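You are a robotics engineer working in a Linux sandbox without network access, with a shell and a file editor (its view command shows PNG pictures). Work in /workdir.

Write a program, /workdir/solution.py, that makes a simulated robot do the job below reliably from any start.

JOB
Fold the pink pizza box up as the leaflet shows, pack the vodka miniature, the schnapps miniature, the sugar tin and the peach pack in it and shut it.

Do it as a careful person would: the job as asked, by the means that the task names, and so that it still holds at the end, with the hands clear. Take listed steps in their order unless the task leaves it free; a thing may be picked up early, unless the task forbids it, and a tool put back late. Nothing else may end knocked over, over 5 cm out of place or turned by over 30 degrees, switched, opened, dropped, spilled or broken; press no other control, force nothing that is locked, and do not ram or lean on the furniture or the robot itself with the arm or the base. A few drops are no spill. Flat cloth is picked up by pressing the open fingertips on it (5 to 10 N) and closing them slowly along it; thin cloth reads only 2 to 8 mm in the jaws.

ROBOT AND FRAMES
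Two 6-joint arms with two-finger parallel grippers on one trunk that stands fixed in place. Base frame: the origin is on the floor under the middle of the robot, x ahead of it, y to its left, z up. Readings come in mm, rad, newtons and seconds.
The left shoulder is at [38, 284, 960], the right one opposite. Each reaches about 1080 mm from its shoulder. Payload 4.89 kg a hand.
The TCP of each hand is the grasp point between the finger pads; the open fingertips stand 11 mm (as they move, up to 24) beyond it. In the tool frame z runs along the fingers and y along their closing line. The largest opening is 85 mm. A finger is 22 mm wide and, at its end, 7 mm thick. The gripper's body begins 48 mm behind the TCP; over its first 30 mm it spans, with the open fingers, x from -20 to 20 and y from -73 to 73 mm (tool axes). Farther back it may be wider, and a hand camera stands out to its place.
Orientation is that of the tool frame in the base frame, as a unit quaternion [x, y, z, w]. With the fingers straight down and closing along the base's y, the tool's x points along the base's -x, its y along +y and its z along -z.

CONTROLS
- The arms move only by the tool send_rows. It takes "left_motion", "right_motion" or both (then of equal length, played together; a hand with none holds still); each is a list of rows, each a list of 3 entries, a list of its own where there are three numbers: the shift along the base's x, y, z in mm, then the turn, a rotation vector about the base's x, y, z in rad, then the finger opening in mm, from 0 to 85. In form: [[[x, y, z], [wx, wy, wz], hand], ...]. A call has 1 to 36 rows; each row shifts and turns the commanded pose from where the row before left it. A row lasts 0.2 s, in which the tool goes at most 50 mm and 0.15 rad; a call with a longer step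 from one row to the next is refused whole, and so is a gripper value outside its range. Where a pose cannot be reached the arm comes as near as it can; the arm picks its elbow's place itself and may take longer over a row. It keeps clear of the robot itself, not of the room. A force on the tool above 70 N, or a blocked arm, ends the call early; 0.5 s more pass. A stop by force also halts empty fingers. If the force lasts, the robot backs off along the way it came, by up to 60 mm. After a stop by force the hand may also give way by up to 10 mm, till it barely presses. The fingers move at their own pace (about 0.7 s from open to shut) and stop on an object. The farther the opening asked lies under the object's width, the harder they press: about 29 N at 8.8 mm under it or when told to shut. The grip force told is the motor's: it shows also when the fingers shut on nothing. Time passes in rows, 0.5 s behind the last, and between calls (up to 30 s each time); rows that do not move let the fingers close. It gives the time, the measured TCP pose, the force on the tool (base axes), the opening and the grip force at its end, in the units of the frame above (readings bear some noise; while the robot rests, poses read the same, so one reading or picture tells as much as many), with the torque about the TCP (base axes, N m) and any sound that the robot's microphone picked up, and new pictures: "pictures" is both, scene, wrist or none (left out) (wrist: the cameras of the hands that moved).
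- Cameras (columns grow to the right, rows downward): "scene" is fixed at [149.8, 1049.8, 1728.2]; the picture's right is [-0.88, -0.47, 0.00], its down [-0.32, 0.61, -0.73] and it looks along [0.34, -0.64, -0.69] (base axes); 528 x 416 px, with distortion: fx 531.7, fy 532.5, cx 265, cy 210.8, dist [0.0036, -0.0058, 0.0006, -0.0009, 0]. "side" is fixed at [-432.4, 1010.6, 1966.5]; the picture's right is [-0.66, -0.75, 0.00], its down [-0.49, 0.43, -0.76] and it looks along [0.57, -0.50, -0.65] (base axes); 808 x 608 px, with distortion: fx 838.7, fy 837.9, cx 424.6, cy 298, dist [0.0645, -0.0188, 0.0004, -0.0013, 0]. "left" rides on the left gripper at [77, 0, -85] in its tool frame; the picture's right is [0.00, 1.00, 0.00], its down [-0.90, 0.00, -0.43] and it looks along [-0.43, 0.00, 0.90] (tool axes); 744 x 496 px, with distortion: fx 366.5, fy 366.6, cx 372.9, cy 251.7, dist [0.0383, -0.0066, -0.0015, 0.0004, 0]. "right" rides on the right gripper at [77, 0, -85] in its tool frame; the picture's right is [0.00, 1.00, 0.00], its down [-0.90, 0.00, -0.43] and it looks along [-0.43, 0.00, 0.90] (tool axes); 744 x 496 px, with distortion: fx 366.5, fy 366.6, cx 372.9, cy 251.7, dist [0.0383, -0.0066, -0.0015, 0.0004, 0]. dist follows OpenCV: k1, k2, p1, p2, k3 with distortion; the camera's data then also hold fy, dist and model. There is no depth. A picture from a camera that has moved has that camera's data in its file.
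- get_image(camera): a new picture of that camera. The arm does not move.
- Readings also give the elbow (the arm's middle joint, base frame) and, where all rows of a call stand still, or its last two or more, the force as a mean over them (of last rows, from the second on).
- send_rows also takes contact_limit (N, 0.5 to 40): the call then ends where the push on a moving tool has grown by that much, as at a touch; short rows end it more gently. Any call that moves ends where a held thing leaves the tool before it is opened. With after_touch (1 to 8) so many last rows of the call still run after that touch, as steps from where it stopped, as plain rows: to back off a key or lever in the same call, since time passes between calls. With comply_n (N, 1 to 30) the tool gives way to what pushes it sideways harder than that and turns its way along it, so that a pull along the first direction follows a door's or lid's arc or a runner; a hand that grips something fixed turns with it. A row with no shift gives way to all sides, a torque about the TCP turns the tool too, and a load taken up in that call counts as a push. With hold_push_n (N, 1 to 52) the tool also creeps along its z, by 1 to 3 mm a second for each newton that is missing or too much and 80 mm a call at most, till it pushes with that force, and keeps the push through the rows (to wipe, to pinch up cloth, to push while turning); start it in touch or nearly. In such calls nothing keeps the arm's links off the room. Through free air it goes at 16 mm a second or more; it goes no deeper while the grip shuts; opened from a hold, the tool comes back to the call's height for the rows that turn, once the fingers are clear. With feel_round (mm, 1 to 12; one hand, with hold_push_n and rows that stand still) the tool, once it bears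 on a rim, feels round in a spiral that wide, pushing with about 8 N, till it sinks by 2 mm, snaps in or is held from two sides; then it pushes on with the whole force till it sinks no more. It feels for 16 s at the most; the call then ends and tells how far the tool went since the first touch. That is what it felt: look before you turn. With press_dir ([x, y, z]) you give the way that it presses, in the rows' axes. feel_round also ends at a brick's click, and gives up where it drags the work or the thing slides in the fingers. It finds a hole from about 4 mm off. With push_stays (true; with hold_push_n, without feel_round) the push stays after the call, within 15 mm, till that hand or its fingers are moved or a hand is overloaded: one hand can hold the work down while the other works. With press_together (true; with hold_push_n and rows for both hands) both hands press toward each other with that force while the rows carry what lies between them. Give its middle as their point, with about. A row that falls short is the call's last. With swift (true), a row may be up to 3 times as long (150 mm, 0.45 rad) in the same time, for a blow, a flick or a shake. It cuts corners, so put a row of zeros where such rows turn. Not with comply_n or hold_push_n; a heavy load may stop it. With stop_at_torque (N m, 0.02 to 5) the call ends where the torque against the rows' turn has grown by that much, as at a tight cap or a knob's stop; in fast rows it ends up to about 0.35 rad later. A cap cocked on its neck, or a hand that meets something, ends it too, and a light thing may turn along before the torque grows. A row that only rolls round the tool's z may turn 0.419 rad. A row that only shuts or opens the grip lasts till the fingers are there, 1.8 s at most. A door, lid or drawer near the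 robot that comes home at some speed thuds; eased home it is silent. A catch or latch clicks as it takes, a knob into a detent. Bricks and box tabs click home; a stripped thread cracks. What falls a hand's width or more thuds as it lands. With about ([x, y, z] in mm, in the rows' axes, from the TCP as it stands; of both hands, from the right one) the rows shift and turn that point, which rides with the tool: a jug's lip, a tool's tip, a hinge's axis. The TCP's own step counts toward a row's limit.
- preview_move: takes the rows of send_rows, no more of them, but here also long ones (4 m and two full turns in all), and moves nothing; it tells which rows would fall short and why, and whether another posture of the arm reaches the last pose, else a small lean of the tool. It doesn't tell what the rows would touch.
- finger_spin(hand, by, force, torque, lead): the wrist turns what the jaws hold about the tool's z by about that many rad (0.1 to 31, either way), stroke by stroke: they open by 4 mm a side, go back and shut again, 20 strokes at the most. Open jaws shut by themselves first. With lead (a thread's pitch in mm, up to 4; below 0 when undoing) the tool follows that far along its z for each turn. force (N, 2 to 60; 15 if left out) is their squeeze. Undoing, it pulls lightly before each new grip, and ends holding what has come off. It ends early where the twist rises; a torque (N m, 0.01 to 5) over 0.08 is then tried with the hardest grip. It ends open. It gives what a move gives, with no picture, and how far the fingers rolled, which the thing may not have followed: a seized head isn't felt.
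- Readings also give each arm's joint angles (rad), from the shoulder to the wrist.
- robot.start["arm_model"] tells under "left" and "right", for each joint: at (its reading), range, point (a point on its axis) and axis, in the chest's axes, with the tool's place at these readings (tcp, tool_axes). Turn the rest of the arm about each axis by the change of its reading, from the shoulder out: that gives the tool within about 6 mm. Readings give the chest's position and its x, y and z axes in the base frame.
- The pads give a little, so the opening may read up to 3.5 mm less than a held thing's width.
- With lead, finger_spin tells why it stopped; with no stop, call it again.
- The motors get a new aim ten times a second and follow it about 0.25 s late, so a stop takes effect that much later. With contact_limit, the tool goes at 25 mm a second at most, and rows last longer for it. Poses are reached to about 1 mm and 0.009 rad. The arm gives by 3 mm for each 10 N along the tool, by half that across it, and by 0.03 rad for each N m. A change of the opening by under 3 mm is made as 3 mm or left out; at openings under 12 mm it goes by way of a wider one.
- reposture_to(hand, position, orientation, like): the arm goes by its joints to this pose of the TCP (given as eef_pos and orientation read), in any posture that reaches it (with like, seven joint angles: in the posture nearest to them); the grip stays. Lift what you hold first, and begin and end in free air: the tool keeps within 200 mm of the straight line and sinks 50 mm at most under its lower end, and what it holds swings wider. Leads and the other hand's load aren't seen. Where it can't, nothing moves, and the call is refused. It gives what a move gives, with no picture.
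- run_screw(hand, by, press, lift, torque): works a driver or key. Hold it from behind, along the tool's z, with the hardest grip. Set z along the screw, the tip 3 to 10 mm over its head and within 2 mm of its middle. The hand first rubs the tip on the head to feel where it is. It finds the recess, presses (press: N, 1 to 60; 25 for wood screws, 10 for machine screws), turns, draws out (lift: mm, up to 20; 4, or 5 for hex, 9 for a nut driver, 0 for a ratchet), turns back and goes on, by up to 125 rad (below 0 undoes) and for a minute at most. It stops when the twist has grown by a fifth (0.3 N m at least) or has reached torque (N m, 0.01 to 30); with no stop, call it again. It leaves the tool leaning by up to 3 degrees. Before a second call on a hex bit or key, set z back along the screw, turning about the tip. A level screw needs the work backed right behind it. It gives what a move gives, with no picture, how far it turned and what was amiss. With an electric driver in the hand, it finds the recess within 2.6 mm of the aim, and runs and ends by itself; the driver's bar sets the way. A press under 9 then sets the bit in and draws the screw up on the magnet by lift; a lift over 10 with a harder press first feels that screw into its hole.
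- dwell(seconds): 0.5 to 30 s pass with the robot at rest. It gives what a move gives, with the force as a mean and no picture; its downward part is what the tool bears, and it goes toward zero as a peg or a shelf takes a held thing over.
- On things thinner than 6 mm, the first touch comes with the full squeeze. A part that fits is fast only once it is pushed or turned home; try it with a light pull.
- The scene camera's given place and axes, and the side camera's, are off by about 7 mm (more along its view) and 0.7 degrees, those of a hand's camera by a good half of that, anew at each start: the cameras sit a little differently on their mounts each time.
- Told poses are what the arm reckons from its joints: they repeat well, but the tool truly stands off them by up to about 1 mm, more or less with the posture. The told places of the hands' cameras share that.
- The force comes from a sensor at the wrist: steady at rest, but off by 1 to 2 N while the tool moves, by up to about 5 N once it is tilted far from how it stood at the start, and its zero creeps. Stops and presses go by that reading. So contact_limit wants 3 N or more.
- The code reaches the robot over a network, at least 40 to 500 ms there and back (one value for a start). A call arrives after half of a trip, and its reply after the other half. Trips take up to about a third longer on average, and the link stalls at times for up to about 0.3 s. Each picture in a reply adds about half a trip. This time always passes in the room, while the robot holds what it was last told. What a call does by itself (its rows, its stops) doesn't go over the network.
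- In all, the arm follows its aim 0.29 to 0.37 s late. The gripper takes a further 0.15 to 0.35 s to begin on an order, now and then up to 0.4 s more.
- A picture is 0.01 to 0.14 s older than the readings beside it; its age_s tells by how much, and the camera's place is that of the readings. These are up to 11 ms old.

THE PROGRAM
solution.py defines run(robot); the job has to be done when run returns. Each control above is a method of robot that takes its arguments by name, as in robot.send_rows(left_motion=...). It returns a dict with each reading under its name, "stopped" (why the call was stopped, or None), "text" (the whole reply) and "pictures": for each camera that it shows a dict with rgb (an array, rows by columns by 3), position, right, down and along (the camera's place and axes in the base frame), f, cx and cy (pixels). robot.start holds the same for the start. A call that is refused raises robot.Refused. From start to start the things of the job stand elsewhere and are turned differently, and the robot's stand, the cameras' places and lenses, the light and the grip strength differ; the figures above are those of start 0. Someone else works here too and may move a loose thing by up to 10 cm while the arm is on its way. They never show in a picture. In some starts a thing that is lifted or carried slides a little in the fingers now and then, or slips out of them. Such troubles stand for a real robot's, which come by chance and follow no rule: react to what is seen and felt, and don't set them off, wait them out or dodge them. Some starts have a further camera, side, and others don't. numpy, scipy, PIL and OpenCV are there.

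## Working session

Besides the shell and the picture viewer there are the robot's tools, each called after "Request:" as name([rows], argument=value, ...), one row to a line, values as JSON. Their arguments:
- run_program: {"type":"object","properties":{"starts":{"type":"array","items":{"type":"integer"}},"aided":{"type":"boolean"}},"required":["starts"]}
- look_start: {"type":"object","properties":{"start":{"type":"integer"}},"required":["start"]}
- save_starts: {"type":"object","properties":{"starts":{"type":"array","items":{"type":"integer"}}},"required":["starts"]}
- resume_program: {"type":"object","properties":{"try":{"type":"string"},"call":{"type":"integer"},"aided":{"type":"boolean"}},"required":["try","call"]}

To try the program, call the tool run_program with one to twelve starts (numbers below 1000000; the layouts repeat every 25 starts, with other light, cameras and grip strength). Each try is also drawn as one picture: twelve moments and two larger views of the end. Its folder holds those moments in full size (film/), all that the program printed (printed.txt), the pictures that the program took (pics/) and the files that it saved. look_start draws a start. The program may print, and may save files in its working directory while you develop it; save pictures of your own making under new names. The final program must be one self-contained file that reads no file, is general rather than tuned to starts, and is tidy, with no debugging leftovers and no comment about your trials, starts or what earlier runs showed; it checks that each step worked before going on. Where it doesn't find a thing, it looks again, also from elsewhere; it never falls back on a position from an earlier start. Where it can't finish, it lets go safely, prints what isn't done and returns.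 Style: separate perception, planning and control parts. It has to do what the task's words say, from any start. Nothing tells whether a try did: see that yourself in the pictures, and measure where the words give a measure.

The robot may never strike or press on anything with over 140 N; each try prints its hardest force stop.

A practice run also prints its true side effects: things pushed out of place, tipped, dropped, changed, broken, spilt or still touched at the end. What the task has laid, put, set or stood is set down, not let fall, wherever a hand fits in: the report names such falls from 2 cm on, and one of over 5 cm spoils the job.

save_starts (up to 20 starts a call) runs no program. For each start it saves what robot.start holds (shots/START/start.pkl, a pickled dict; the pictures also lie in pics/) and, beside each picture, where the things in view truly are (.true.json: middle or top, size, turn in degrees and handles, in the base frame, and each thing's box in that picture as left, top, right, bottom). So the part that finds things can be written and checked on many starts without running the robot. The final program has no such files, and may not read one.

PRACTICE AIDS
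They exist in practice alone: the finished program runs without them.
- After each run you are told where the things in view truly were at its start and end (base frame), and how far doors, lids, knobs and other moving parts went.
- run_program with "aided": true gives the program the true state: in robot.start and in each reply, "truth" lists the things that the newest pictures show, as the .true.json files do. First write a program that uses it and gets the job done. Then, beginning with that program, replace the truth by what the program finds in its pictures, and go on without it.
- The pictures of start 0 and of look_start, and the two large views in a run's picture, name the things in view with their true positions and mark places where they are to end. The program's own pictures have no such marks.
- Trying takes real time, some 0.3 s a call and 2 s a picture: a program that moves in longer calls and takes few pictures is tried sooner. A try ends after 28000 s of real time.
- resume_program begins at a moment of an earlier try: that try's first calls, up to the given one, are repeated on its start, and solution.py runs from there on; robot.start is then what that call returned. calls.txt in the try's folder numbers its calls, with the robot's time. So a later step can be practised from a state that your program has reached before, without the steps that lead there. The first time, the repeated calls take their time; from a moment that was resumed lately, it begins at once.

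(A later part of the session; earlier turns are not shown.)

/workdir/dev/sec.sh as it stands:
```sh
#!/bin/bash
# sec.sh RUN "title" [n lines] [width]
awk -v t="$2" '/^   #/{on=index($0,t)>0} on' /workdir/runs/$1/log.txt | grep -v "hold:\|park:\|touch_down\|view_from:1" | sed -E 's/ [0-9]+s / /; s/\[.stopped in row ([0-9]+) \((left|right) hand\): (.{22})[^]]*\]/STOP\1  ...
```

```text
truly, parts that move: pink pizza box left back ear turns from 90 (shut) to 0 (open) degrees: 0 at the start, -40.1 to 155.4 on the way, 89.4 at the end; pink pizza box left side turns from 90 (shut) to 0 (open) degrees: 0 at the start, 0 to 149.6 on the way, 89.6 at the end; pink pizza box back wall turns from 90 (shut) to 0 (open) degrees: -0 at the start, -0.1 to 90.6 on the way, 87.5 at the end; pink pizza box left lid wing turns from 90 (shut) to 0 (open) degrees: 0 at the start, 0 to 159.1 on the way, 93.6 at the end; pink pizza box lid turns from 90 (shut) to 0 (open) degrees: 0 at the start, 0 to 93.9 on the way, 93.9 at the end; pink pizza box left front ear turns from 90 (shut) to 0 (open) degrees: -0 at the start, -40.1 to 139.7 on the way, 89.6 at the end; pink pizza box front wall turns from 90 (shut) to 0 (open) degrees: -0 at the start, -0 to 90.7 on the way, 89.4 at the end; pink pizza box right back ear turns from 90 (shut) to 0 (open) degrees: 0 at the start, -33.1 to 154.9 on the way, 91 at the end
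The box is folded, packed and shut.
calls 370 cpu 25

start 29: the program ran to its end; ended at 1043 s after 386 calls; force stops 0; side effects: none; picture: runs/042_start29/film.png
truly, at the start (base frame, mm): pink pizza box middle [688.0, 213.0, 741.0], turned 34.0 degrees; vodka miniature middle [664.0, -105.0, 750.0], turned -68.0 degrees; pink pizza box inside top [687.0, 214.0, 743.0], turned 34.0 degrees; schnapps miniature middle [828.0, -61.0, 750.0], turned 24.0 degrees; sugar tin middle [963.0, 99.0, 750.0], turned 118.0 degrees; peach pack middle [924.0, -113.0, 750.0], turned 81.0 degrees; pink pizza box back wall middle [622.0, 309.0, 741.0], turned to -0.0 degrees (shut 90.0, open 0.0); pink pizza box right back ear middle [727.0, 379.0, 741.0], turned to 0.0 degrees (shut 90.0, open 0.0); pink pizza box lid middle [560.0, 401.0, 741.0], turned to 0.0 degrees (shut 90.0, open 0.0); pink pizza box right lid wing middle [655.0, 469.0, 741.0], turned to 0.0 degrees (shut 90.0, open 0.0); leaflet middle [906.0, 453.0, 873.0], turned -60.0 degrees; pink pizza box right side middle [792.0, 283.0, 741.0], turned to 0.0 degrees (shut 90.0, open 0.0); pink pizza box lid flap middle [501.0, 489.0, 741.0], turned to 0.0 degrees (shut 90.0, open 0.0); pink pizza box left lid wing middle [462.0, 339.0, 741.0], turned to 0.0 degrees (shut 90.0, open 0.0); pink pizza box left back ear middle [518.0, 238.0, 741.0], turned to 0.0 degrees (shut 90.0, open 0.0); pink pizza box left side middle [583.0, 142.0, 741.0], turned to 0.0 degrees (shut 90.0, open 0.0)
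truly, at the end (base frame, mm): pink pizza box middle [711.0, 171.0, 741.0], turned 34.0 degrees; vodka miniature middle [655.0, 183.0, 753.0], turned -56.0 degrees; pink pizza box inside top [710.0, 172.0, 743.0], turned 34.0 degrees; schnapps miniature middle [690.0, 129.0, 753.0], turned -56.0 degrees; sugar tin middle [722.0, 232.0, 753.0], turned 143.0 degrees; peach pack middle [764.0, 177.0, 753.0], turned 123.0 degrees; pink pizza box left side middle [626.0, 114.0, 766.0], turned to 89.6 degrees (shut 90.0, open 0.0); pink pizza box left lid wing middle [629.0, 121.0, 770.0], turned to 93.2 degrees (shut 90.0, open 0.0); pink pizza box left front ear middle [700.0, 57.0, 766.0], turned to 89.6 degrees (shut 90.0, open 0.0); pink pizza box left back ear middle [600.0, 203.0, 766.0], turned to 89.4 degrees (shut 90.0, open 0.0)
truly, parts that move: pink pizza box back wall turns from 90 (shut) to 0 (open) degrees: -0 at the start, -0.1 to 90.6 on the way, 87.5 at the end; pink pizza box right back ear turns from 90 (shut) to 0 (open) degrees: 0 at the start, -31.3 to 153.5 on the way, 90.3 at the end; pink pizza box lid turns from 90 (shut) to 0 (open) degrees: 0 at the start, 0 to 93.5 on the way, 93.4 at the end; pink pizza box right lid wing turns from 90 (shut) to 0 (open) degrees: 0 at the start, 0 to 159.5 on the way, 94 at the end; pink pizza box right side turns from 90 (shut) to 0 (open) degrees: 0 at the start, 0 to 147.6 on the way, 89.4 at the end; pink pizza box lid flap turns from 90 (shut) to 0 (open) degrees: 0 at the start, 0 to 129.3 on the way, 86.3 at the end; pink pizza box left lid wing turns from 90 (shut) to 0 (open) degrees: 0 at the start, 0 to 158.1 on the way, 93.2 at the end; pink pizza box left back ear turns from 90 (shut) to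 0 (open) degrees: 0 at the start, -34.9 to 156.1 on the way, 89.4 at the end
The box is folded, packed and shut.
calls 386 cpu 27

start 30: the program ran to its end; ended at 907 s after 373 calls; force stops 0; side effects: none; picture: runs/042_start30/film.png
truly, at the start (base frame, mm): pink pizza box middle [694.0, 212.0, 741.0], turned 42.0 degrees; vodka miniature middle [822.0, -75.0, 750.0], turned -87.0 degrees; pink pizza box inside top [693.0, 213.0, 743.0], turned 42.0 degrees; schnapps miniature middle [709.0, -156.0, 750.0], turned 26.0 degrees; sugar tin middle [851.0, -245.0, 750.0], turned 39.0 degrees; peach pack middle [961.0, -42.0, 750.0], turned -61.0 degrees; pink pizza box left back ear middle [523.0, 214.0, 741.0], turned to 0.0 degrees (shut 90.0, open 0.0); pink pizza box left side middle [600.0, 128.0, 741.0], turned to 0.0 degrees (shut 90.0, open 0.0); pink pizza box back wall middle [616.0, 298.0, 741.0], turned to -0.0 degrees (shut 90.0, open 0.0); pink pizza box left lid wing middle [454.0, 306.0, 741.0], turned to 0.0 degrees (shut 90.0, open 0.0); pink pizza box lid middle [542.0, 381.0, 741.0], turned to 0.0 degrees (shut 90.0, open 0.0); pink pizza box left front ear middle [678.0, 40.0, 741.0], turned to -0.0 degrees (shut 90.0, open 0.0); pink pizza box front wall middle [771.0, 125.0, 741.0], turned to -0.0 degrees (shut 90.0, open 0.0); pink pizza box wall top middle [790.0, 104.0, 741.0], turned to -0.0 degrees (shut 90.0, open 0.0); pink pizza box right back ear middle [711.0, 382.0, 741.0], turned to 0.0 degrees (shut 90.0, open 0.0); pink pizza box right side middle [788.0, 296.0, 741.0], turned to 0.0 degrees (shut 90.0, open 0.0)
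truly, at the end (base frame, mm): pink pizza box middle [691.0, 206.0, 741.0], turned 42.0 degrees; pink pizza box inside top [690.0, 207.0, 743.0], turned 42.0 degrees; sugar tin middle [693.0, 268.0, 753.0], turned 138.0 degrees; peach pack middle [743.0, 221.0, 753.0], turned -48.0 degrees; pink pizza box left side middle [616.0, 138.0, 766.0], turned to 89.6 degrees (shut 90.0, open 0.0); pink pizza box left lid wing middle [617.0, 145.0, 770.0], turned to 93.5 degrees (shut 90.0, open 0.0); pink pizza box left front ear middle [697.0, 92.0, 766.0], turned to 89.6 degrees (shut 90.0, open 0.0); pink pizza box left back ear middle [577.0, 222.0, 766.0], turned to 89.4 degrees (shut 90.0, open 0.0)
truly, parts that move: pink pizza box left back ear turns from 90 (shut) to 0 (open) degrees: 0 at the start, -35.5 to 155.5 on the way, 89.4 at the end; pink pizza box left side turns from 90 (shut) to 0 (open) degrees: 0 at the start, 0 to 148.5 on the way, 89.6 at the end; pink pizza box back wall turns from 90 (shut) to 0 (open) degrees: -0 at the start, -0 to 90.5 on the way, 87.5 at the end; pink pizza box left lid wing turns from 90 (shut) to 0 (open) degrees: 0 at the start, 0 to 158.7 on the way, 93.5 at the end; pink pizza box lid turns from 90 (shut) to 0 (open) degrees: 0 at the start, 0 to 93.5 on the way, 93.5 at the end; pink pizza box left front ear turns from 90 (shut) to 0 (open) degrees: -0 at the start, -35.5 to 138.1 on the way, 89.6 at the end; pink pizza box front wall turns from 90 (shut) to 0 (open) degrees: -0 at the start, -0 to 90.7 on the way, 89.4 at the end; pink pizza box wall top turns from 90 (shut) to 0 (open) degrees: -0 at the start, -0 to 96.9 on the way, 89.3 at the end
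The box is folded, packed and shut.
calls 373 cpu 27

start 32: the program ran to its end; ended at 496 s after 192 calls; force stops 0; side effects: none; picture: runs/042_start32/film.png
truly, at the start (base frame, mm): pink pizza box middle [685.0, 221.0, 741.0], turned 49.0 degrees; vodka miniature middle [788.0, -283.0, 750.0], turned -34.0 degrees; pink pizza box inside top [684.0, 222.0, 743.0], turned 49.0 degrees; schnapps miniature middle [729.0, -158.0, 750.0], turned -34.0 degrees; sugar tin middle [622.0, -42.0, 750.0], turned 112.0 degrees; peach pack middle [857.0, -162.0, 750.0], turned -56.0 degrees; pink pizza box left back ear middle [515.0, 203.0, 741.0], turned to 0.0 degrees (shut 90.0, open 0.0); pink pizza box left lid wing middle [436.0, 286.0, 741.0], turned to 0.0 degrees (shut 90.0, open 0.0); pink pizza box back wall middle [598.0, 298.0, 741.0], turned to -0.0 degrees (shut 90.0, open 0.0); pink pizza box lid middle [515.0, 371.0, 741.0], turned to 0.0 degrees (shut 90.0, open 0.0); pink pizza box left side middle [602.0, 126.0, 741.0], turned to 0.0 degrees (shut 90.0, open 0.0); pink pizza box lid flap middle [435.0, 442.0, 741.0], turned to 0.0 degrees (shut 90.0, open 0.0); pink pizza box right back ear middle [682.0, 392.0, 741.0], turned to 0.0 degrees (shut 90.0, open 0.0); pink pizza box right lid wing middle [590.0, 460.0, 741.0], turned to 0.0 degrees (shut 90.0, open 0.0); pink pizza box left front ear middle [690.0, 48.0, 741.0], turned to -0.0 degrees (shut 90.0, open 0.0); pink pizza box right side middle [769.0, 315.0, 741.0], turned to 0.0 degrees (shut 90.0, open 0.0)
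truly, at the end (base frame, mm): pink pizza box middle [684.0, 221.0, 742.0], turned 48.0 degrees; vodka miniature middle [788.0, -283.0, 750.0], turned -34.0 degrees; pink pizza box inside top [682.0, 222.0, 743.0], turned 48.0 degrees; schnapps miniature middle [729.0, -158.0, 750.0], turned -34.0 degrees; sugar tin middle [622.0, -42.0, 750.0], turned 112.0 degrees; peach pack middle [857.0, -162.0, 750.0], turned -56.0 degrees; pink pizza box lid flap middle [437.0, 446.0, 742.0], turned to 0.0 degrees (shut 90.0, open 0.0); pink pizza box right lid wing middle [591.0, 462.0, 742.0], turned to 0.0 degrees (shut 90.0, open 0.0); pink pizza box lid middle [516.0, 374.0, 741.0], turned to 0.0 degrees (shut 90.0, open 0.0); pink pizza box left lid wing middle [435.0, 290.0, 742.0], turned to 0.0 degrees (shut 90.0, open 0.0); pink pizza box left side middle [615.0, 145.0, 766.0], turned to 89.1 degrees (shut 90.0, open 0.0); pink pizza box left back ear middle [524.0, 215.0, 766.0], turned to -21.5 degrees (shut 90.0, open 0.0); pink pizza box left front ear middle [703.0, 105.0, 766.0], turned to 82.5 degrees (shut 90.0, open 0.0); pink pizza box right back ear middle [673.0, 379.0, 766.0], turned to -16.1 degrees (shut 90.0, open 0.0); pink pizza box back wall middle [598.0, 299.0, 741.0], turned to -0.0 degrees (shut 90.0, open 0.0)
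truly, parts that move: pink pizza box left back ear turns from 90 (shut) to 0 (open) degrees: 0 at the start, -45 to 0 on the way, -21.5 at the end; pink pizza box left lid wing turns from 90 (shut) to 0 (open) degrees: 0 at the start, 0 to 0 on the way, 0 at the end; pink pizza box back wall turns from 90 (shut) to 0 (open) degrees: -0 at the start, -0 to -0 on the way, -0 at the end; pink pizza box lid turns from 90 (shut) to 0 (open) degrees: 0 at the start, 0 to 0 on the way, 0 at the end; pink pizza box left side turns from 90 (shut) to 0 (open) degrees: 0 at the start, 0 to 150.8 on the way, 89.1 at the end; pink pizza box lid flap turns from 90 (shut) to 0 (open) degrees: 0 at the start, 0 to 0 on the way, 0 at the end; pink pizza box right back ear turns from 90 (shut) to 0 (open) degrees: 0 at the start, -35.7 to 0 on the way, -16.1 at the end; pink pizza box right lid wing turns from 90 (shut) to 0 (open) degrees: 0 at the start, 0 to 0 on the way, 0 at the end
Trying to lock the front wall: the front wall did not come up.
Trying to lock the front wall: the front wall did not come up.
Trying to lock the front wall: the front wall did not come up.
Trying to lock the front wall: the front wall did not come up.
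Not done: lock the front wall, make room for the lid, fold the right back ear, fold the left back ear, raise the back wall, fold the right wing, fold the left wing, fold the flap, pack the vodka miniature, pack the schnapps miniature, pack the sugar tin, pack the peach pack, shut the lid.
calls 192 cpu 7

start 33: the program ran to its end; ended at 942 s after 378 calls; force stops 0; side effects: none; picture: runs/042_start33/film.png
truly, at the start (base frame, mm): pink pizza box middle [633.0, 249.0, 741.0], turned 34.0 degrees; vodka miniature middle [571.0, -26.0, 750.0], turned 36.0 degrees; pink pizza box inside top [632.0, 251.0, 743.0], turned 34.0 degrees; schnapps miniature middle [799.0, -75.0, 750.0], turned 169.0 degrees; sugar tin middle [688.0, -191.0, 750.0], turned -169.0 degrees; peach pack middle [938.0, -68.0, 750.0], turned -148.0 degrees; pink pizza box back wall middle [568.0, 346.0, 741.0], turned to -0.0 degrees (shut 90.0, open 0.0); pink pizza box right back ear middle [673.0, 415.0, 741.0], turned to 0.0 degrees (shut 90.0, open 0.0); pink pizza box right side middle [737.0, 319.0, 741.0], turned to 0.0 degrees (shut 90.0, open 0.0); pink pizza box lid middle [506.0, 438.0, 741.0], turned to 0.0 degrees (shut 90.0, open 0.0); pink pizza box right lid wing middle [601.0, 505.0, 741.0], turned to 0.0 degrees (shut 90.0, open 0.0); leaflet middle [871.0, 462.0, 873.0], turned -58.0 degrees; pink pizza box left back ear middle [463.0, 275.0, 741.0], turned to 0.0 degrees (shut 90.0, open 0.0); pink pizza box left side middle [528.0, 179.0, 741.0], turned to 0.0 degrees (shut 90.0, open 0.0); pink pizza box left lid wing middle [408.0, 376.0, 741.0], turned to 0.0 degrees (shut 90.0, open 0.0); pink pizza box front wall middle [697.0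, 153.0, 741.0], turned to -0.0 degrees (shut 90.0, open 0.0)
truly, at the end (base frame, mm): pink pizza box middle [683.0, 162.0, 741.0], turned 34.0 degrees; pink pizza box inside top [682.0, 164.0, 743.0], turned 34.0 degrees; schnapps miniature middle [662.0, 121.0, 753.0], turned 124.0 degrees; peach pack middle [739.0, 172.0, 753.0], turned -56.0 degrees; pink pizza box left side middle [599.0, 105.0, 766.0], turned to 90.1 degrees (shut 90.0, open 0.0); pink pizza box left lid wing middle [602.0, 112.0, 770.0], turned to 94.2 degrees (shut 90.0, open 0.0); pink pizza box left front ear middle [673.0, 49.0, 766.0], turned to 89.6 degrees (shut 90.0, open 0.0); pink pizza box left back ear middle [572.0, 194.0, 766.0], turned to 89.4 degrees (shut 90.0, open 0.0); pink pizza box wall top middle [733.0, 89.0, 791.0], turned to 88.7 degrees (shut 90.0, open 0.0); pink pizza box lid flap middle [728.0, 96.0, 768.0], turned to 86.4 degrees (shut 90.0, open 0.0); pink pizza box front wall middle [735.0, 86.0, 766.0], turned to 89.4 degrees (shut 90.0, open 0.0); pink pizza box inner wall middle [731.0, 92.0, 767.0], turned to 90.5 degrees (shut 90.0, open 0.0); pink pizza box lid middle [679.0, 168.0, 789.0], turned to 93.3 degrees (shut 90.0, open 0.0)
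truly, parts that move: pink pizza box back wall turns from 90 (shut) to 0 (open) degrees: -0 at the start, -0.1 to 90.5 on the way, 87.5 at the end; pink pizza box right back ear turns from 90 (shut) to 0 (open) degrees: 0 at the start, -37.7 to 153.7 on the way, 89.4 at the end; pink pizza box right side turns from 90 (shut) to 0 (open) degrees: 0 at the start, 0 to 149.1 on the way, 89.7 at the end; pink pizza box lid turns from 90 (shut) to 0 (open) degrees: 0 at the start, 0 to 93.3 on the way, 93.3 at the end; pink pizza box right lid wing turns from 90 (shut) to 0 (open) degrees: 0 at the start, 0 to 160.7 on the way, 94.6 at the end; pink pizza box left back ear turns from 90 (shut) to 0 (open) degrees: 0 at the start, -45.3 to 154.5 on the way, 89.4 at the end; pink pizza box left side turns from 90 (shut) to 0 (open) degrees: 0 at the start, 0 to 150.9 on the way, 90.1 at the end; pink pizza box left lid wing turns from 90 (shut) to 0 (open) degrees: 0 at the start, 0 to 159.7 on the way, 94.2 at the end
The box is folded, packed and shut.
calls 378 cpu 26

start 34: the program ran to its end; ended at 970 s after 401 calls; force stops 0; side effects: none; picture: runs/042_start34/film.png
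truly, at the start (base frame, mm): pink pizza box middle [624.0, 286.0, 741.0], turned 17.0 degrees; vodka miniature middle [611.0, 13.0, 750.0], turned -41.0 degrees; pink pizza box inside top [623.0, 288.0, 743.0], turned 17.0 degrees; schnapps miniature middle [853.0, 79.0, 750.0], turned -87.0 degrees; sugar tin middle [830.0, -3.0, 750.0], turned -134.0 degrees; peach pack middle [981.0, -71.0, 750.0], turned -130.0 degrees; pink pizza box left back ear middle [469.0, 359.0, 741.0], turned to 0.0 degrees (shut 90.0, open 0.0); pink pizza box left lid wing middle [445.0, 472.0, 741.0], turned to 0.0 degrees (shut 90.0, open 0.0); pink pizza box back wall middle [589.0, 397.0, 741.0], turned to -0.0 degrees (shut 90.0, open 0.0); pink pizza box lid middle [556.0, 503.0, 741.0], turned to 0.0 degrees (shut 90.0, open 0.0); pink pizza box left side middle [503.0, 248.0, 741.0], turned to 0.0 degrees (shut 90.0, open 0.0); pink pizza box inner wall middle [675.0, 122.0, 741.0], turned to 0.0 degrees (shut 90.0, open 0.0); pink pizza box left front ear middle [538.0, 136.0, 741.0], turned to -0.0 degrees (shut 90.0, open 0.0); pink pizza box wall top middle [667.0, 148.0, 741.0], turned to -0.0 degrees (shut 90.0, open 0.0); pink pizza box lid flap middle [525.0, 605.0, 741.0], turned to 0.0 degrees (shut 90.0, open 0.0); pink pizza box right back ear middle [710.0, 434.0, 741.0], turned to 0.0 degrees (shut 90.0, open 0.0)
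truly, at the end (base frame, mm): pink pizza box middle [647.0, 190.0, 741.0], turned 17.0 degrees; vodka miniature middle [597.0, 218.0, 753.0], turned -73.0 degrees; schnapps miniature middle [614.0, 156.0, 753.0], turned -73.0 degrees; sugar tin middle [677.0, 246.0, 753.0], turned -117.0 degrees; peach pack middle [701.0, 181.0, 753.0], turned -73.0 degrees; pink pizza box left front ear middle [604.0, 85.0, 766.0], turned to 89.6 degrees (shut 90.0, open 0.0); pink pizza box left side middle [550.0, 161.0, 766.0], turned to 90.4 degrees (shut 90.0, open 0.0); pink pizza box left lid wing middle [554.0, 166.0, 770.0], turned to 92.6 degrees (shut 90.0, open 0.0); pink pizza box wall top middle [673.0, 105.0, 791.0], turned to 89.0 degrees (shut 90.0, open 0.0); pink pizza box front wall middle [674.0, 102.0, 766.0], turned to 89.4 degrees (shut 90.0, open 0.0); pink pizza box inner wall middle [672.0, 109.0, 767.0], turned to 90.2 degrees (shut 90.0, open 0.0); pink pizza box lid flap middle [671.0, 113.0, 768.0], turned to 86.4 degrees (shut 90.0, open 0.0); pink pizza box lid middle [645.0, 197.0, 789.0], turned to 93.3 degrees (shut 90.0, open 0.0); pink pizza box left back ear middle [551.0, 254.0, 766.0], turned to 89.5 degrees (shut 90.0, open 0.0)
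truly, parts that move: pink pizza box left back ear turns from 90 (shut) to 0 (open) degrees: 0 at the start, -32.1 to 155.3 on the way, 89.5 at the end; pink pizza box left lid wing turns from 90 (shut) to 0 (open) degrees: 0 at the start, 0 to 157.3 on the way, 92.6 at the end; pink pizza box back wall turns from 90 (shut) to 0 (open) degrees: -0 at the start, -0 to 90.6 on the way, 87.5 at the end; pink pizza box lid turns from 90 (shut) to 0 (open) degrees: 0 at the start, 0 to 93.3 on the way, 93.3 at the end; pink pizza box left side turns from 90 (shut) to 0 (open) degrees: 0 at the start, 0 to 147.7 on the way, 90.4 at the end; pink pizza box inner wall turns from 90 (shut) to 0 (open) degrees: 0 at the start, -1.1 to 109.9 on the way, 90.2 at the end; pink pizza box left front ear turns from 90 (shut) to 0 (open) degrees: -0 at the start, -32.1 to 140.5 on the way, 89.6 at the end; pink pizza box wall top turns from 90 (shut) to 0 (open) degrees: -0 at the start, -0 to 97.1 on the way, 89 at the end
Trying to pack the peach pack: the jaws missed the peach pack.
The box is folded, packed and shut.
calls 401 cpu 30

start 35: the program ran to its end; ended at 945 s after 373 calls; force stops 0; side effects: none; picture: runs/042_start35/film.png
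truly, at the start (base frame, mm): pink pizza box middle [694.0, 90.0, 741.0], turned 58.0 degrees; vodka miniature middle [955.0, -63.0, 750.0], turned -110.0 degrees; pink pizza box inside top [693.0, 91.0, 743.0], turned 58.0 degrees; schnapps miniature middle [735.0, -294.0, 750.0], turned -95.0 degrees; sugar tin middle [696.0, -206.0, 750.0], turned 164.0 degrees; peach pack middle [915.0, -174.0, 750.0], turned 147.0 degrees; pink pizza box right back ear middle [662.0, 258.0, 741.0], turned to 0.0 degrees (shut 90.0, open 0.0); pink pizza box right side middle [760.0, 198.0, 741.0], turned to 0.0 degrees (shut 90.0, open 0.0); pink pizza box back wall middle [595.0, 151.0, 741.0], turned to -0.0 degrees (shut 90.0, open 0.0); pink pizza box right lid wing middle [559.0, 310.0, 741.0], turned to 0.0 degrees (shut 90.0, open 0.0); leaflet middle [906.0, 353.0, 873.0], turned -60.0 degrees; pink pizza box lid middle [501.0, 210.0, 741.0], turned to 0.0 degrees (shut 90.0, open 0.0); pink pizza box right front ear middle [860.0, 136.0, 741.0], turned to -0.0 degrees (shut 90.0, open 0.0); pink pizza box front wall middle [793.0, 29.0, 741.0], turned to -0.0 degrees (shut 90.0, open 0.0); pink pizza box left back ear middle [530.0, 44.0, 741.0], turned to 0.0 degrees (shut 90.0, open 0.0); pink pizza box left side middle [628.0, -17.0, 741.0], turned to 0.0 degrees (shut 90.0, open 0.0)
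truly, at the end (base frame, mm): pink pizza box middle [695.0, 85.0, 741.0], turned 58.0 degrees; vodka miniature middle [639.0, 71.0, 753.0], turned -32.0 degrees; pink pizza box inside top [694.0, 86.0, 743.0], turned 58.0 degrees; schnapps miniature middle [698.0, 34.0, 753.0], turned -31.0 degrees; sugar tin middle [680.0, 147.0, 753.0], turned -142.0 degrees; peach pack middle [742.0, 115.0, 753.0], turned 148.0 degrees; pink pizza box left side middle [642.0, -1.0, 766.0], turned to 90.0 degrees (shut 90.0, open 0.0); pink pizza box left lid wing middle [642.0, 7.0, 770.0], turned to 97.6 degrees (shut 90.0, open 0.0); pink pizza box left back ear middle [581.0, 69.0, 766.0], turned to 89.4 degrees (shut 90.0, open 0.0); pink pizza box left front ear middle [733.0, -23.0, 766.0], turned to 89.6 degrees (shut 90.0, open 0.0); pink pizza box back wall middle [616.0, 134.0, 766.0], turned to 87.5 degrees (shut 90.0, open 0.0); pink pizza box lid middle [689.0, 89.0, 789.0], turned to 93.3 degrees (shut 90.0, open 0.0); pink pizza box wall top middle [771.0, 39.0, 791.0], turned to 88.3 degrees (shut 90.0, open 0.0); pink pizza box lid flap middle [764.0, 43.0, 768.0], turned to 86.4 degrees (shut 90.0, open 0.0); pink pizza box inner wall middle [768.0, 41.0, 767.0], turned to 90.8 degrees (shut 90.0, open 0.0); pink pizza box front wall middle [774.0, 37.0, 766.0], turned to 89.4 degrees (shut 90.0, open 0.0)
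truly, parts that move: pink pizza box right back ear turns from 90 (shut) to 0 (open) degrees: 0 at the start, -38.3 to 155.3 on the way, 91.4 at the end; pink pizza box right side turns from 90 (shut) to 0 (open) degrees: 0 at the start, 0 to 149.2 on the way, 90 at the end; pink pizza box back wall turns from 90 (shut) to 0 (open) degrees: -0 at the start, -0.1 to 90.6 on the way, 87.5 at the end; pink pizza box right lid wing turns from 90 (shut) to 0 (open) degrees: 0 at the start, 0 to 160.8 on the way, 94.8 at the end; pink pizza box lid turns from 90 (shut) to 0 (open) degrees: 0 at the start, 0 to 93.3 on the way, 93.3 at the end; pink pizza box right front ear turns from 90 (shut) to 0 (open) degrees: -0 at the start, -38.3 to 137.8 on the way, 89.6 at the end; pink pizza box front wall turns from 90 (shut) to 0 (open) degrees: -0 at the start, -0 to 90.7 on the way, 89.4 at the end; pink pizza box left back ear turns from 90 (shut) to 0 (open) degrees: 0 at the start, -36.9 to 156.6 on the way, 89.4 at the end
The box is folded, packed and shut.
calls 373 cpu 26

start 39: the program ran to its end; ended at 977 s after 395 calls; force stops 0; side effects: none; picture: runs/042_start39/film.png
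truly, at the start (base frame, mm): pink pizza box middle [767.0, 103.0, 741.0], turned 49.0 degrees; vodka miniature middle [682.0, -145.0, 750.0], turned -93.0 degrees; pink pizza box inside top [766.0, 104.0, 743.0], turned 49.0 degrees; schnapps miniature middle [853.0, -237.0, 750.0], turned 64.0 degrees; sugar tin middle [888.0, -138.0, 750.0], turned 67.0 degrees; peach pack middle [1020.0, -127.0, 750.0], turned 77.0 degrees; pink pizza box lid middle [597.0, 253.0, 741.0], turned to 0.0 degrees (shut 90.0, open 0.0); pink pizza box left lid wing middle [518.0, 168.0, 741.0], turned to 0.0 degrees (shut 90.0, open 0.0); pink pizza box back wall middle [680.0, 180.0, 741.0], turned to -0.0 degrees (shut 90.0, open 0.0); pink pizza box lid flap middle [516.0, 323.0, 741.0], turned to 0.0 degrees (shut 90.0, open 0.0); pink pizza box left back ear middle [597.0, 85.0, 741.0], turned to 0.0 degrees (shut 90.0, open 0.0); pink pizza box right lid wing middle [671.0, 342.0, 741.0], turned to 0.0 degrees (shut 90.0, open 0.0); pink pizza box right back ear middle [763.0, 274.0, 741.0], turned to 0.0 degrees (shut 90.0, open 0.0); pink pizza box left side middle [684.0, 8.0, 741.0], turned to 0.0 degrees (shut 90.0, open 0.0); pink pizza box right side middle [851.0, 198.0, 741.0], turned to 0.0 degrees (shut 90.0, open 0.0); pink pizza box left front ear middle [773.0, -69.0, 741.0], turned to -0.0 degrees (shut 90.0, open 0.0)
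truly, at the end (base frame, mm): pink pizza box middle [763.0, 99.0, 741.0], turned 49.0 degrees; vodka miniature middle [706.0, 96.0, 753.0], turned -41.0 degrees; pink pizza box inside top [762.0, 100.0, 743.0], turned 49.0 degrees; schnapps miniature middle [755.0, 53.0, 753.0], turned 140.0 degrees; sugar tin middle [759.0, 164.0, 753.0], turned 116.0 degrees; peach pack middle [814.0, 123.0, 753.0], turned 140.0 degrees; pink pizza box left side middle [697.0, 22.0, 766.0], turned to 90.5 degrees (shut 90.0, open 0.0); pink pizza box left lid wing middle [697.0, 29.0, 769.0], turned to 93.9 degrees (shut 90.0, open 0.0); pink pizza box left back ear middle [648.0, 101.0, 766.0], turned to 89.5 degrees (shut 90.0, open 0.0); pink pizza box left front ear middle [783.0, -13.0, 766.0], turned to 89.6 degrees (shut 90.0, open 0.0)
truly, parts that move: pink pizza box lid turns from 90 (shut) to 0 (open) degrees: 0 at the start, 0 to 93.8 on the way, 93.8 at the end; pink pizza box left lid wing turns from 90 (shut) to 0 (open) degrees: 0 at the start, 0 to 159.4 on the way, 93.9 at the end; pink pizza box back wall turns from 90 (shut) to 0 (open) degrees: -0 at the start, -0 to 90.6 on the way, 87.5 at the end; pink pizza box lid flap turns from 90 (shut) to 0 (open) degrees: 0 at the start, 0 to 130.3 on the way, 85.9 at the end; pink pizza box left back ear turns from 90 (shut) to 0 (open) degrees: 0 at the start, -41.8 to 156.3 on the way, 89.5 at the end; pink pizza box right lid wing turns from 90 (shut) to 0 (open) degrees: 0 at the start, 0 to 160.3 on the way, 94.3 at the end; pink pizza box right back ear turns from 90 (shut) to 0 (open) degrees: 0 at the start, -39.1 to 154.3 on the way, 90.7 at the end; pink pizza box left side turns from 90 (shut) to 0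 (open) degrees: 0 at the start, 0 to 150 on the way, 90.5 at the end
Trying to lock the front wall: the front wall did not come up.
The box is folded, packed and shut.
calls 395 cpu 27

start 40: the program ran to its end; ended at 1020 s after 375 calls; force stops 0; side effects: none; picture: runs/042_start40/film.png
truly, at the start (base frame, mm): pink pizza box middle [659.0, 201.0, 741.0], turned 47.0 degrees; vodka miniature middle [720.0, -76.0, 750.0], turned 136.0 degrees; pink pizza box inside top [658.0, 202.0, 743.0], turned 47.0 degrees; schnapps miniature middle [852.0, -97.0, 750.0], turned 139.0 degrees; sugar tin middle [817.0, -268.0, 750.0], turned 125.0 degrees; peach pack middle [1004.0, 24.0, 750.0], turned 123.0 degrees; pink pizza box back wall middle [573.0, 280.0, 741.0], turned to -0.0 degrees (shut 90.0, open 0.0); pink pizza box left back ear middle [488.0, 187.0, 741.0], turned to 0.0 degrees (shut 90.0, open 0.0); pink pizza box left side middle [573.0, 108.0, 741.0], turned to 0.0 degrees (shut 90.0, open 0.0); pink pizza box right back ear middle [659.0, 372.0, 741.0], turned to 0.0 degrees (shut 90.0, open 0.0); pink pizza box right side middle [744.0, 293.0, 741.0], turned to 0.0 degrees (shut 90.0, open 0.0); pink pizza box lid middle [492.0, 355.0, 741.0], turned to 0.0 degrees (shut 90.0, open 0.0); pink pizza box front wall middle [744.0, 122.0, 741.0], turned to -0.0 degrees (shut 90.0, open 0.0); pink pizza box left lid wing middle [411.0, 272.0, 741.0], turned to 0.0 degrees (shut 90.0, open 0.0); pink pizza box right lid wing middle [568.0, 442.0, 741.0], turned to 0.0 degrees (shut 90.0, open 0.0); pink pizza box wall top middle [765.0, 103.0, 741.0], turned to -0.0 degrees (shut 90.0, open 0.0)
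truly, at the end (base frame, mm): pink pizza box middle [667.0, 194.0, 741.0], turned 43.0 degrees; vodka miniature middle [610.0, 193.0, 753.0], turned 134.0 degrees; pink pizza box inside top [666.0, 195.0, 743.0], turned 43.0 degrees; schnapps miniature middle [652.0, 145.0, 753.0], turned 133.0 degrees; sugar tin middle [666.0, 256.0, 753.0], turned -104.0 degrees; peach pack middle [719.0, 208.0, 753.0], turned 133.0 degrees; pink pizza box left side middle [593.0, 124.0, 766.0], turned to 89.9 degrees (shut 90.0, open 0.0); pink pizza box left lid wing middle [595.0, 130.0, 775.0], turned to 92.7 degrees (shut 90.0, open 0.0); pink pizza box left front ear middle [675.0, 80.0, 766.0], turned to 89.6 degrees (shut 90.0, open 0.0); pink pizza box left back ear middle [553.0, 207.0, 766.0], turned to 89.5 degrees (shut 90.0, open 0.0); pink pizza box wall top middle [728.0, 129.0, 791.0], turned to 88.8 degrees (shut 90.0, open 0.0); pink pizza box lid flap middle [722.0, 135.0, 778.0], turned to 88.8 degrees (shut 90.0, open 0.0)
truly, parts that move: pink pizza box back wall turns from 90 (shut) to 0 (open) degrees: -0 at the start, -0 to 90.6 on the way, 87.2 at the end; pink pizza box left back ear turns from 90 (shut) to 0 (open) degrees: 0 at the start, -27.9 to 157 on the way, 89.5 at the end; pink pizza box left side turns from 90 (shut) to 0 (open) degrees: 0 at the start, 0 to 146.6 on the way, 89.9 at the end; pink pizza box right back ear turns from 90 (shut) to 0 (open) degrees: 0 at the start, -41.2 to 154.5 on the way, 90.9 at the end; pink pizza box right side turns from 90 (shut) to 0 (open) degrees: 0 at the start, 0 to 149.9 on the way, 90.2 at the end; pink pizza box lid turns from 90 (shut) to 0 (open) degrees: 0 at the start, 0 to 90.3 on the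 way, 90.3 at the end; pink pizza box front wall turns from 90 (shut) to 0 (open) degrees: -0 at the start, -0 to 90.7 on the way, 89.4 at the end; pink pizza box left lid wing turns from 90 (shut) to 0 (open) degrees: 0 at the start, 0 to 163.2 on the way, 92.7 at the end
The box is folded, packed and shut.
calls 375 cpu 27

start 43: the program ran to its end; ended at 1040 s after 394 calls; force stops 0; side effects: none; picture: runs/042_start43/film.png
truly, at the start (base frame, mm): pink pizza box middle [774.0, 200.0, 741.0], turned 18.0 degrees; vodka miniature middle [822.0, -77.0, 750.0], turned -49.0 degrees; pink pizza box inside top [773.0, 201.0, 743.0], turned 18.0 degrees; schnapps miniature middle [920.0, -117.0, 750.0], turned 14.0 degrees; sugar tin middle [990.0, 39.0, 750.0], turned -153.0 degrees; peach pack middle [1011.0, -104.0, 750.0], turned -12.0 degrees; pink pizza box left back ear middle [618.0, 270.0, 741.0], turned to 0.0 degrees (shut 90.0, open 0.0); pink pizza box back wall middle [738.0, 310.0, 741.0], turned to -0.0 degrees (shut 90.0, open 0.0); pink pizza box left side middle [654.0, 160.0, 741.0], turned to 0.0 degrees (shut 90.0, open 0.0); pink pizza box left lid wing middle [592.0, 383.0, 741.0], turned to 0.0 degrees (shut 90.0, open 0.0); pink pizza box lid middle [703.0, 416.0, 741.0], turned to 0.0 degrees (shut 90.0, open 0.0); pink pizza box right back ear middle [858.0, 349.0, 741.0], turned to 0.0 degrees (shut 90.0, open 0.0); pink pizza box left front ear middle [691.0, 49.0, 741.0], turned to -0.0 degrees (shut 90.0, open 0.0); pink pizza box front wall middle [810.0, 89.0, 741.0], turned to -0.0 degrees (shut 90.0, open 0.0); pink pizza box right side middle [894.0, 239.0, 741.0], turned to 0.0 degrees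 (shut 90.0, open 0.0); pink pizza box right lid wing middle [813.0, 455.0, 741.0], turned to 0.0 degrees (shut 90.0, open 0.0)
truly, at the end (base frame, mm): pink pizza box middle [795.0, 103.0, 741.0], turned 17.0 degrees; vodka miniature middle [744.0, 127.0, 753.0], turned -73.0 degrees; pink pizza box inside top [795.0, 104.0, 743.0], turned 17.0 degrees; schnapps miniature middle [763.0, 66.0, 753.0], turned 107.0 degrees; sugar tin middle [821.0, 156.0, 753.0], turned -125.0 degrees; peach pack middle [849.0, 92.0, 753.0], turned -73.0 degrees; pink pizza box left side middle [698.0, 72.0, 766.0], turned to 90.1 degrees (shut 90.0, open 0.0); pink pizza box left lid wing middle [702.0, 78.0, 770.0], turned to 93.8 degrees (shut 90.0, open 0.0); pink pizza box left front ear middle [752.0, -3.0, 766.0], turned to 89.6 degrees (shut 90.0, open 0.0)
truly, parts that move: pink pizza box left back ear turns from 90 (shut) to 0 (open) degrees: 0 at the start, -31.9 to 156.3 on the way, 89.4 at the end; pink pizza box back wall turns from 90 (shut) to 0 (open) degrees: -0 at the start, -0.1 to 90.5 on the way, 87.5 at the end; pink pizza box left side turns from 90 (shut) to 0 (open) degrees: 0 at the start, 0 to 147.7 on the way, 90.1 at the end; pink pizza box left lid wing turns from 90 (shut) to 0 (open) degrees: 0 at the start, 0 to 159.2 on the way, 93.8 at the end; pink pizza box lid turns from 90 (shut) to 0 (open) degrees: 0 at the start, 0 to 93.3 on the way, 93.2 at the end; pink pizza box right back ear turns from 90 (shut) to 0 (open) degrees: 0 at the start, -27.9 to 152.7 on the way, 89.8 at the end; pink pizza box left front ear turns from 90 (shut) to 0 (open) degrees: -0 at the start, -31.9 to 139.3 on the way, 89.6 at the end; pink pizza box front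 wall turns from 90 (shut) to 0 (open) degrees: -0 at the start, -0 to 90.7 on the way, 89.4 at the end
The box is folded, packed and shut.
calls 394 cpu 28
```

```bash
cd /workdir; dev/sec.sh 042_start27 "lock" 24 150 | grep -v PIC; echo; dev/sec.sh 042_start28 "lock" 24 150 | grep -v PIC | sed -n 5,14p; echo; for s in 32 39; do awk '/^   #/{on=index($0,"lock")>0} on' runs/042_start$s/log.txt | grep "touch_down:3\|catch_edge:7\|press:1\|hold:9" | head -9 | cut -c1-140; echo; done; dev/sec.sh 042_start40 "shut" 14 150 | grep shut_lid
```

```text
   # lock the front wall cpu 5
118 catch_edge:7<bend_front:3 R[0.2 -153.1 2.3] p0 g85.1 F[0.2 -2.4 3.8] err[1.2 -0.5]+0.0
119 press:2<press:1 R[0.4 -130.9 45.2] p0 g85.6 F[1. -7.4 3.2] err[1. 1.1]-0.1 FW=3 WT=33 IW=15
120 catch_edge:9<bend_front:3 R[-0.6 -150.9 2.4] p-0 g85.1 F[-0.2 -1. 2.7] err[1. 1.1]-0.1 FW=0 WT=12 IW=2
121 press:2<press:1 R[-0.5 -133.5 29.7] p-0 g85.6 F[-0.5 -7.6 2.7] err[1.2 1.4]-0.1 FW=1 WT=33 IW=14
122 bend_front:4<lock_front:3 R[-0.4 -88.3 75.3] p0 g85.1 F[0.7 -2.7 1.5] err[1.2 1.4]-0.1 LS=86 RS=85 RFE=81 FW=42 IW=13
123 bend_front:5<lock_front:3 R[-0.4 -92.9 83.9] p0 g20.0 F[0. -0.2 -1. ] err[1.2 1.4]-0.1 LS=84 RS=83 LFE=86 RFE=86 FW=70 WT=23 IW=7
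124 bend_front:6<lock_front:3 R[-0.4 -38.1 56.6] p0 g20.5 F[1.1 -2.3 5.5] err[1.2 1.4]-0.1 LFE=99 RFE=98 FW=91 WT=57 IW=30
125 bend_front:7<lock_front:3 R[-0.4 -129.7 69.1] p-0 g20.0 F[0.5 1.4 0.1] err[1.4 1.3]-0.3 LFE=82 RFE=82 FW=49 WT=29 IW=13
128 roll_in:6<lock_front:5 R[-0.2 -189.2 77.1] p-0 g48.0 F[0.3 0.6 0. ] err[0.9 -0.6]-0.2
129 roll_in:8<lock_front:5 R[-0.4 -70.7 54.5] p0 g49.3 F[-0.6 0.6 4.7] err[0.8 -0.8]-0.2 LS=83 LFE=98 RFE=98 FW=91 WT=55 IW=28
130 roll_in:8<lock_front:5 R[0.4 -85.6 18.4] p0 g16.7/5 F[2.4 0.8 3.1] err[0.9 -0.6]-0.2 LS=88 RS=88 LFE=90 RFE=90 FW=89 WT=61 IW=106
131 roll_in:10<lock_front:5 R[0.4 -88.7 18.2] p0 g9.2/25 F[1.3 -7.4 0.8] err[0.9 -0.6]-0.2 FW=90 IW=118
132 press:2<press:1 R[-0.4 -89.8 18.5] p0 g9.2/25 F[0.1 6. -5.8] err[0.5 -1.5]-0.4
133 press:2<press:1 R[-0.3 -89.8 18.5] p-0 g9.2/25 F[-1.4 -1.4 -4.9] err[0.5 -1.5]-0.4
134 grip:3<roll_in:16 R[0.2 -89.6 19.9] p0 g30.4 F[1.2 3. 2.4] err[0.5 -1.5]-0.4 FW=89 WT=52 IW=107
135 roll_in:17<lock_front:5 R[-0.2 -87.8 74.6] p-0 g29.9 F[0.2 0.7 0.6] err[0.5 -1.5]-0.4 LFE=85 RFE=85 FW=52 WT=34 IW=69
145 roll_in:6<lock_front:5 R[-0.7 -91. 28.9] p-0 g85.1 F[0.6 -0.1 -0.2] err[1. -3.3]+0.0
146 roll_in:8<lock_front:5 R[0.5 -81.2 16.2] p0 g46.9/39 F[3.4 8.6 -8.3] err[0.8 -3.2]-0.1 LS=86 RS=86 LFE=88 RFE=88 FW=80 WT=2 IW=115

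121 press:2<press:1 R[0.3 -139.5 31.1] p0 g85.5 F[-0. -9.3 2.9] err[1.1 -0.4]-0.2 FW=2 WT=27 IW=12
122 bend_front:4<lock_front:3 R[0.5 -89. 75. ] p-0 g85.3 F[-0.1 -4. 1.5] err[1.1 -0.4]-0.2 RS=87 FW=31 WT=51 IW=14
123 bend_front:5<lock_front:3 R[-0.1 -92.2 83.7] p0 g20.0 F[0.8 -1.4 0.3] err[1.1 -0.4]-0.2 LS=86 RS=84 LFE=84 RFE=83 FW=53 WT=55 IW=8
124 bend_front:6<lock_front:3 R[-0.1 -36.4 55.9] p0 g19.6 F[-0. 0.2 3.8] err[1.1 -0.4]-0.2 LS=87 RS=87 LFE=92 RFE=92 FW=86 WT=81 IW=12
125 bend_front:7<lock_front:3 R[-0.2 -129.4 69.9] p-0 g19.6 F[-0. 0.2 0.7] err[1.1 -0.4]-0.2 LFE=84 RFE=84 FW=45 WT=42 IW=2
128 roll_in:6<lock_front:5 R[0.6 -189.6 77.7] p0 g48.9 F[0.1 -0.5 0.3] err[-0.2 -1.]+0.0
129 roll_in:8<lock_front:5 R[0.5 -70.1 53.9] p0 g49.6 F[1. -0.9 3.4] err[-0. -1.]-0.1 LFE=96 RFE=96 FW=91 WT=76 IW=9
130 roll_in:8<lock_front:5 R[1.5 -83.5 21.2] p0 g20.9/22 F[2. -4.1 10. ] err[0. -0.8]-0.3 LS=90 RS=90 LFE=90 RFE=90 FW=89 WT=96 IW=63
131 roll_in:10<lock_front:5 R[1.4 -83.9 21.1] p0 g19.6/39 F[4.1 -5.1 5.9] err[0. -0.8]-0.3 WT=92 IW=69
132 press:2<press:1 R[0.5 -86. 21.3] p0 g17.6/30 F[3.1 6.5 -0.9] err[-0.7 -1.9]-0.5 FW=89 WT=84 IW=81

113 282s press:2<hold:9 L[0.2 44.8 7.3] p26 g0.0 F[-2.2 1.3 39.6] err[0.3 -0.7 0.2]-0.0
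117 289s touch_down:3<catch_edge:4 R[0.4 -158. 5. ] p3 g85.1 F[0.6 0.2 0.9] err[0.5 -0.7 0.2]-0.2
118 291s catch_edge:7<bend_front:3 R[-0. -152.9 4.2] p2 g85.1 F[-1.1 -2.3 3.6] err[0.5 -0.7 0.2]-0.2
119 295s press:2<press:1 R[-0.4 -81.6 45.5] p2 g84.8 F[0.4 0.8 -0.3] err[0.5 -0.7 0.2]-0.2
121 302s press:2<press:1 R[0.3 -107.5 30.1] p2 g84.8 F[0.3 -0.4 -0.1] err[0.5 -0.7 0.2]-0.2
134 339s press:2<hold:9 L[-0.4 44.6 7.4] p26 g0.0 F[-3.7 -1.4 39.8] err[0.5 -1.1 0.2]-0.1
138 346s touch_down:3<catch_edge:4 R[-0.2 -157.9 4.6] p2 g84.8 F[0.5 0.5 0.4] err[0.3 -0.8 0.2]-0.3
139 348s catch_edge:7<bend_front:3 R[0.7 -152.8 4.3] p2 g85.1 F[-1.1 -1.6 3.4] err[0.3 -0.8 0.2]-0.3
140 351s press:2<press:1 R[0. -87.4 45. ] p2 g84.8 F[0.4 0. -0.6] err[0.3 0.5 0.2]-0.4

113 281s press:2<hold:9 L[0.7 44.5 7.1] p26 g0.0 F[-0.7 0.2 39.9] err[0.9 1.5 -0.2]-0.1
117 288s touch_down:3<catch_edge:4 R[0.1 -157.8 2.7] p6 g85.0 F[0. -0.9 0.7] err[0. 0.3 -0.2]-0.0
118 290s catch_edge:7<bend_front:3 R[-0.4 -152.5 2.3] p4 g85.0 F[0.7 -1.9 3.7] err[0. 0.3 -0.2]-0.0
119 293s press:2<press:1 R[-1.4 -133.2 46.1] p4 g85.8 F[-0.9 -8.7 3.3] err[-0.3 1.3 -0.2]-0.0 FW=6 WT=28 IW=15
121 299s press:2<press:1 R[-0.7 -139.5 30.2] p4 g85.8 F[0.1 -9.7 2.7] err[-0.4 1.8 -0.2]-0.3 WT=26 IW=12
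134 337s press:2<hold:9 L[-0.7 44.9 7.2] p26 g0.0 F[-1.8 2.6 40.3] err[1.1 0.1 -0.2]+0.0
138 344s touch_down:3<catch_edge:4 R[0.1 -157.5 5.6] p5 g85.0 F[0.2 0.5 1.9] err[0.3 1. -0.2]+0.0 FW=15
139 346s catch_edge:7<bend_front:3 R[0.2 -152. 3.7] p5 g85.0 F[-0.2 -0.6 1.7] err[0.3 1. -0.2]+0.0 FW=13
140 349s press:2<press:1 R[0.2 -86.8 45.6] p4 g85.0 F[0.1 -2.7 1.1] err[0.3 1. -0.2]+0.0 FW=43 WT=42 IW=3

363 shut_lid:8 L[60.3 297.8 185.4] p-0 g85.1 F[0.6 0.6 0.7] err[0.7 1.2]+0.1
364 shut_lid:9 L[60. 26.2 190.9] p0 g85.1 F[-0.3 1.1 0. ] err[0.3 1.5]+0.3 LID=15
365 shut_lid:9 L[60.1 -65.5 99.7] p-0 g85.1 F[0.3 1. -0.2] err[0.6 0.9]+0.3 LID=68
366 shut_lid:11 L[59.9 -47.6 90.1] p0 g45.9/2 F[-0.5 -1.7 0.8] err[0.1 1.4]+0.7 LID=75 FL=100
367 shut_lid:12 L[59.7 -52.7 66.7] p0 g45.6 F[-0.2 -1.4 -0.2] err[-0.6 2.1]+0.7 LID=83 LW=96 FL=99 suga[41. 48. 13.]y304t0 peac[47. -23. 13.]y180t0
368 shut_lid:13 L[59.7 -60.5 67.6] p0 g61.3 F[-0.3 1.1 -1.5] err[-0.6 2.1]+0.7 FL=91
369 shut_lid:14 L[61.2 -68.7 56.4] p0 g80.9/5 F[2. 5.3 6.8] err[4. -3.]-2.8 LW=93 FL=95 vodk[-37. 38. 13.]y178t0 schn[-43. -26. 19.]y179t11 suga[48. 4
370 shut_lid:15 L[60.1 -67.9 74.9] p0 g75.6 F[-0.3 1.3 -0.6] err[4.1 -3.2]-2.7 LID=90 FL=89 schn[-42. -26. 13.]y177t0
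```

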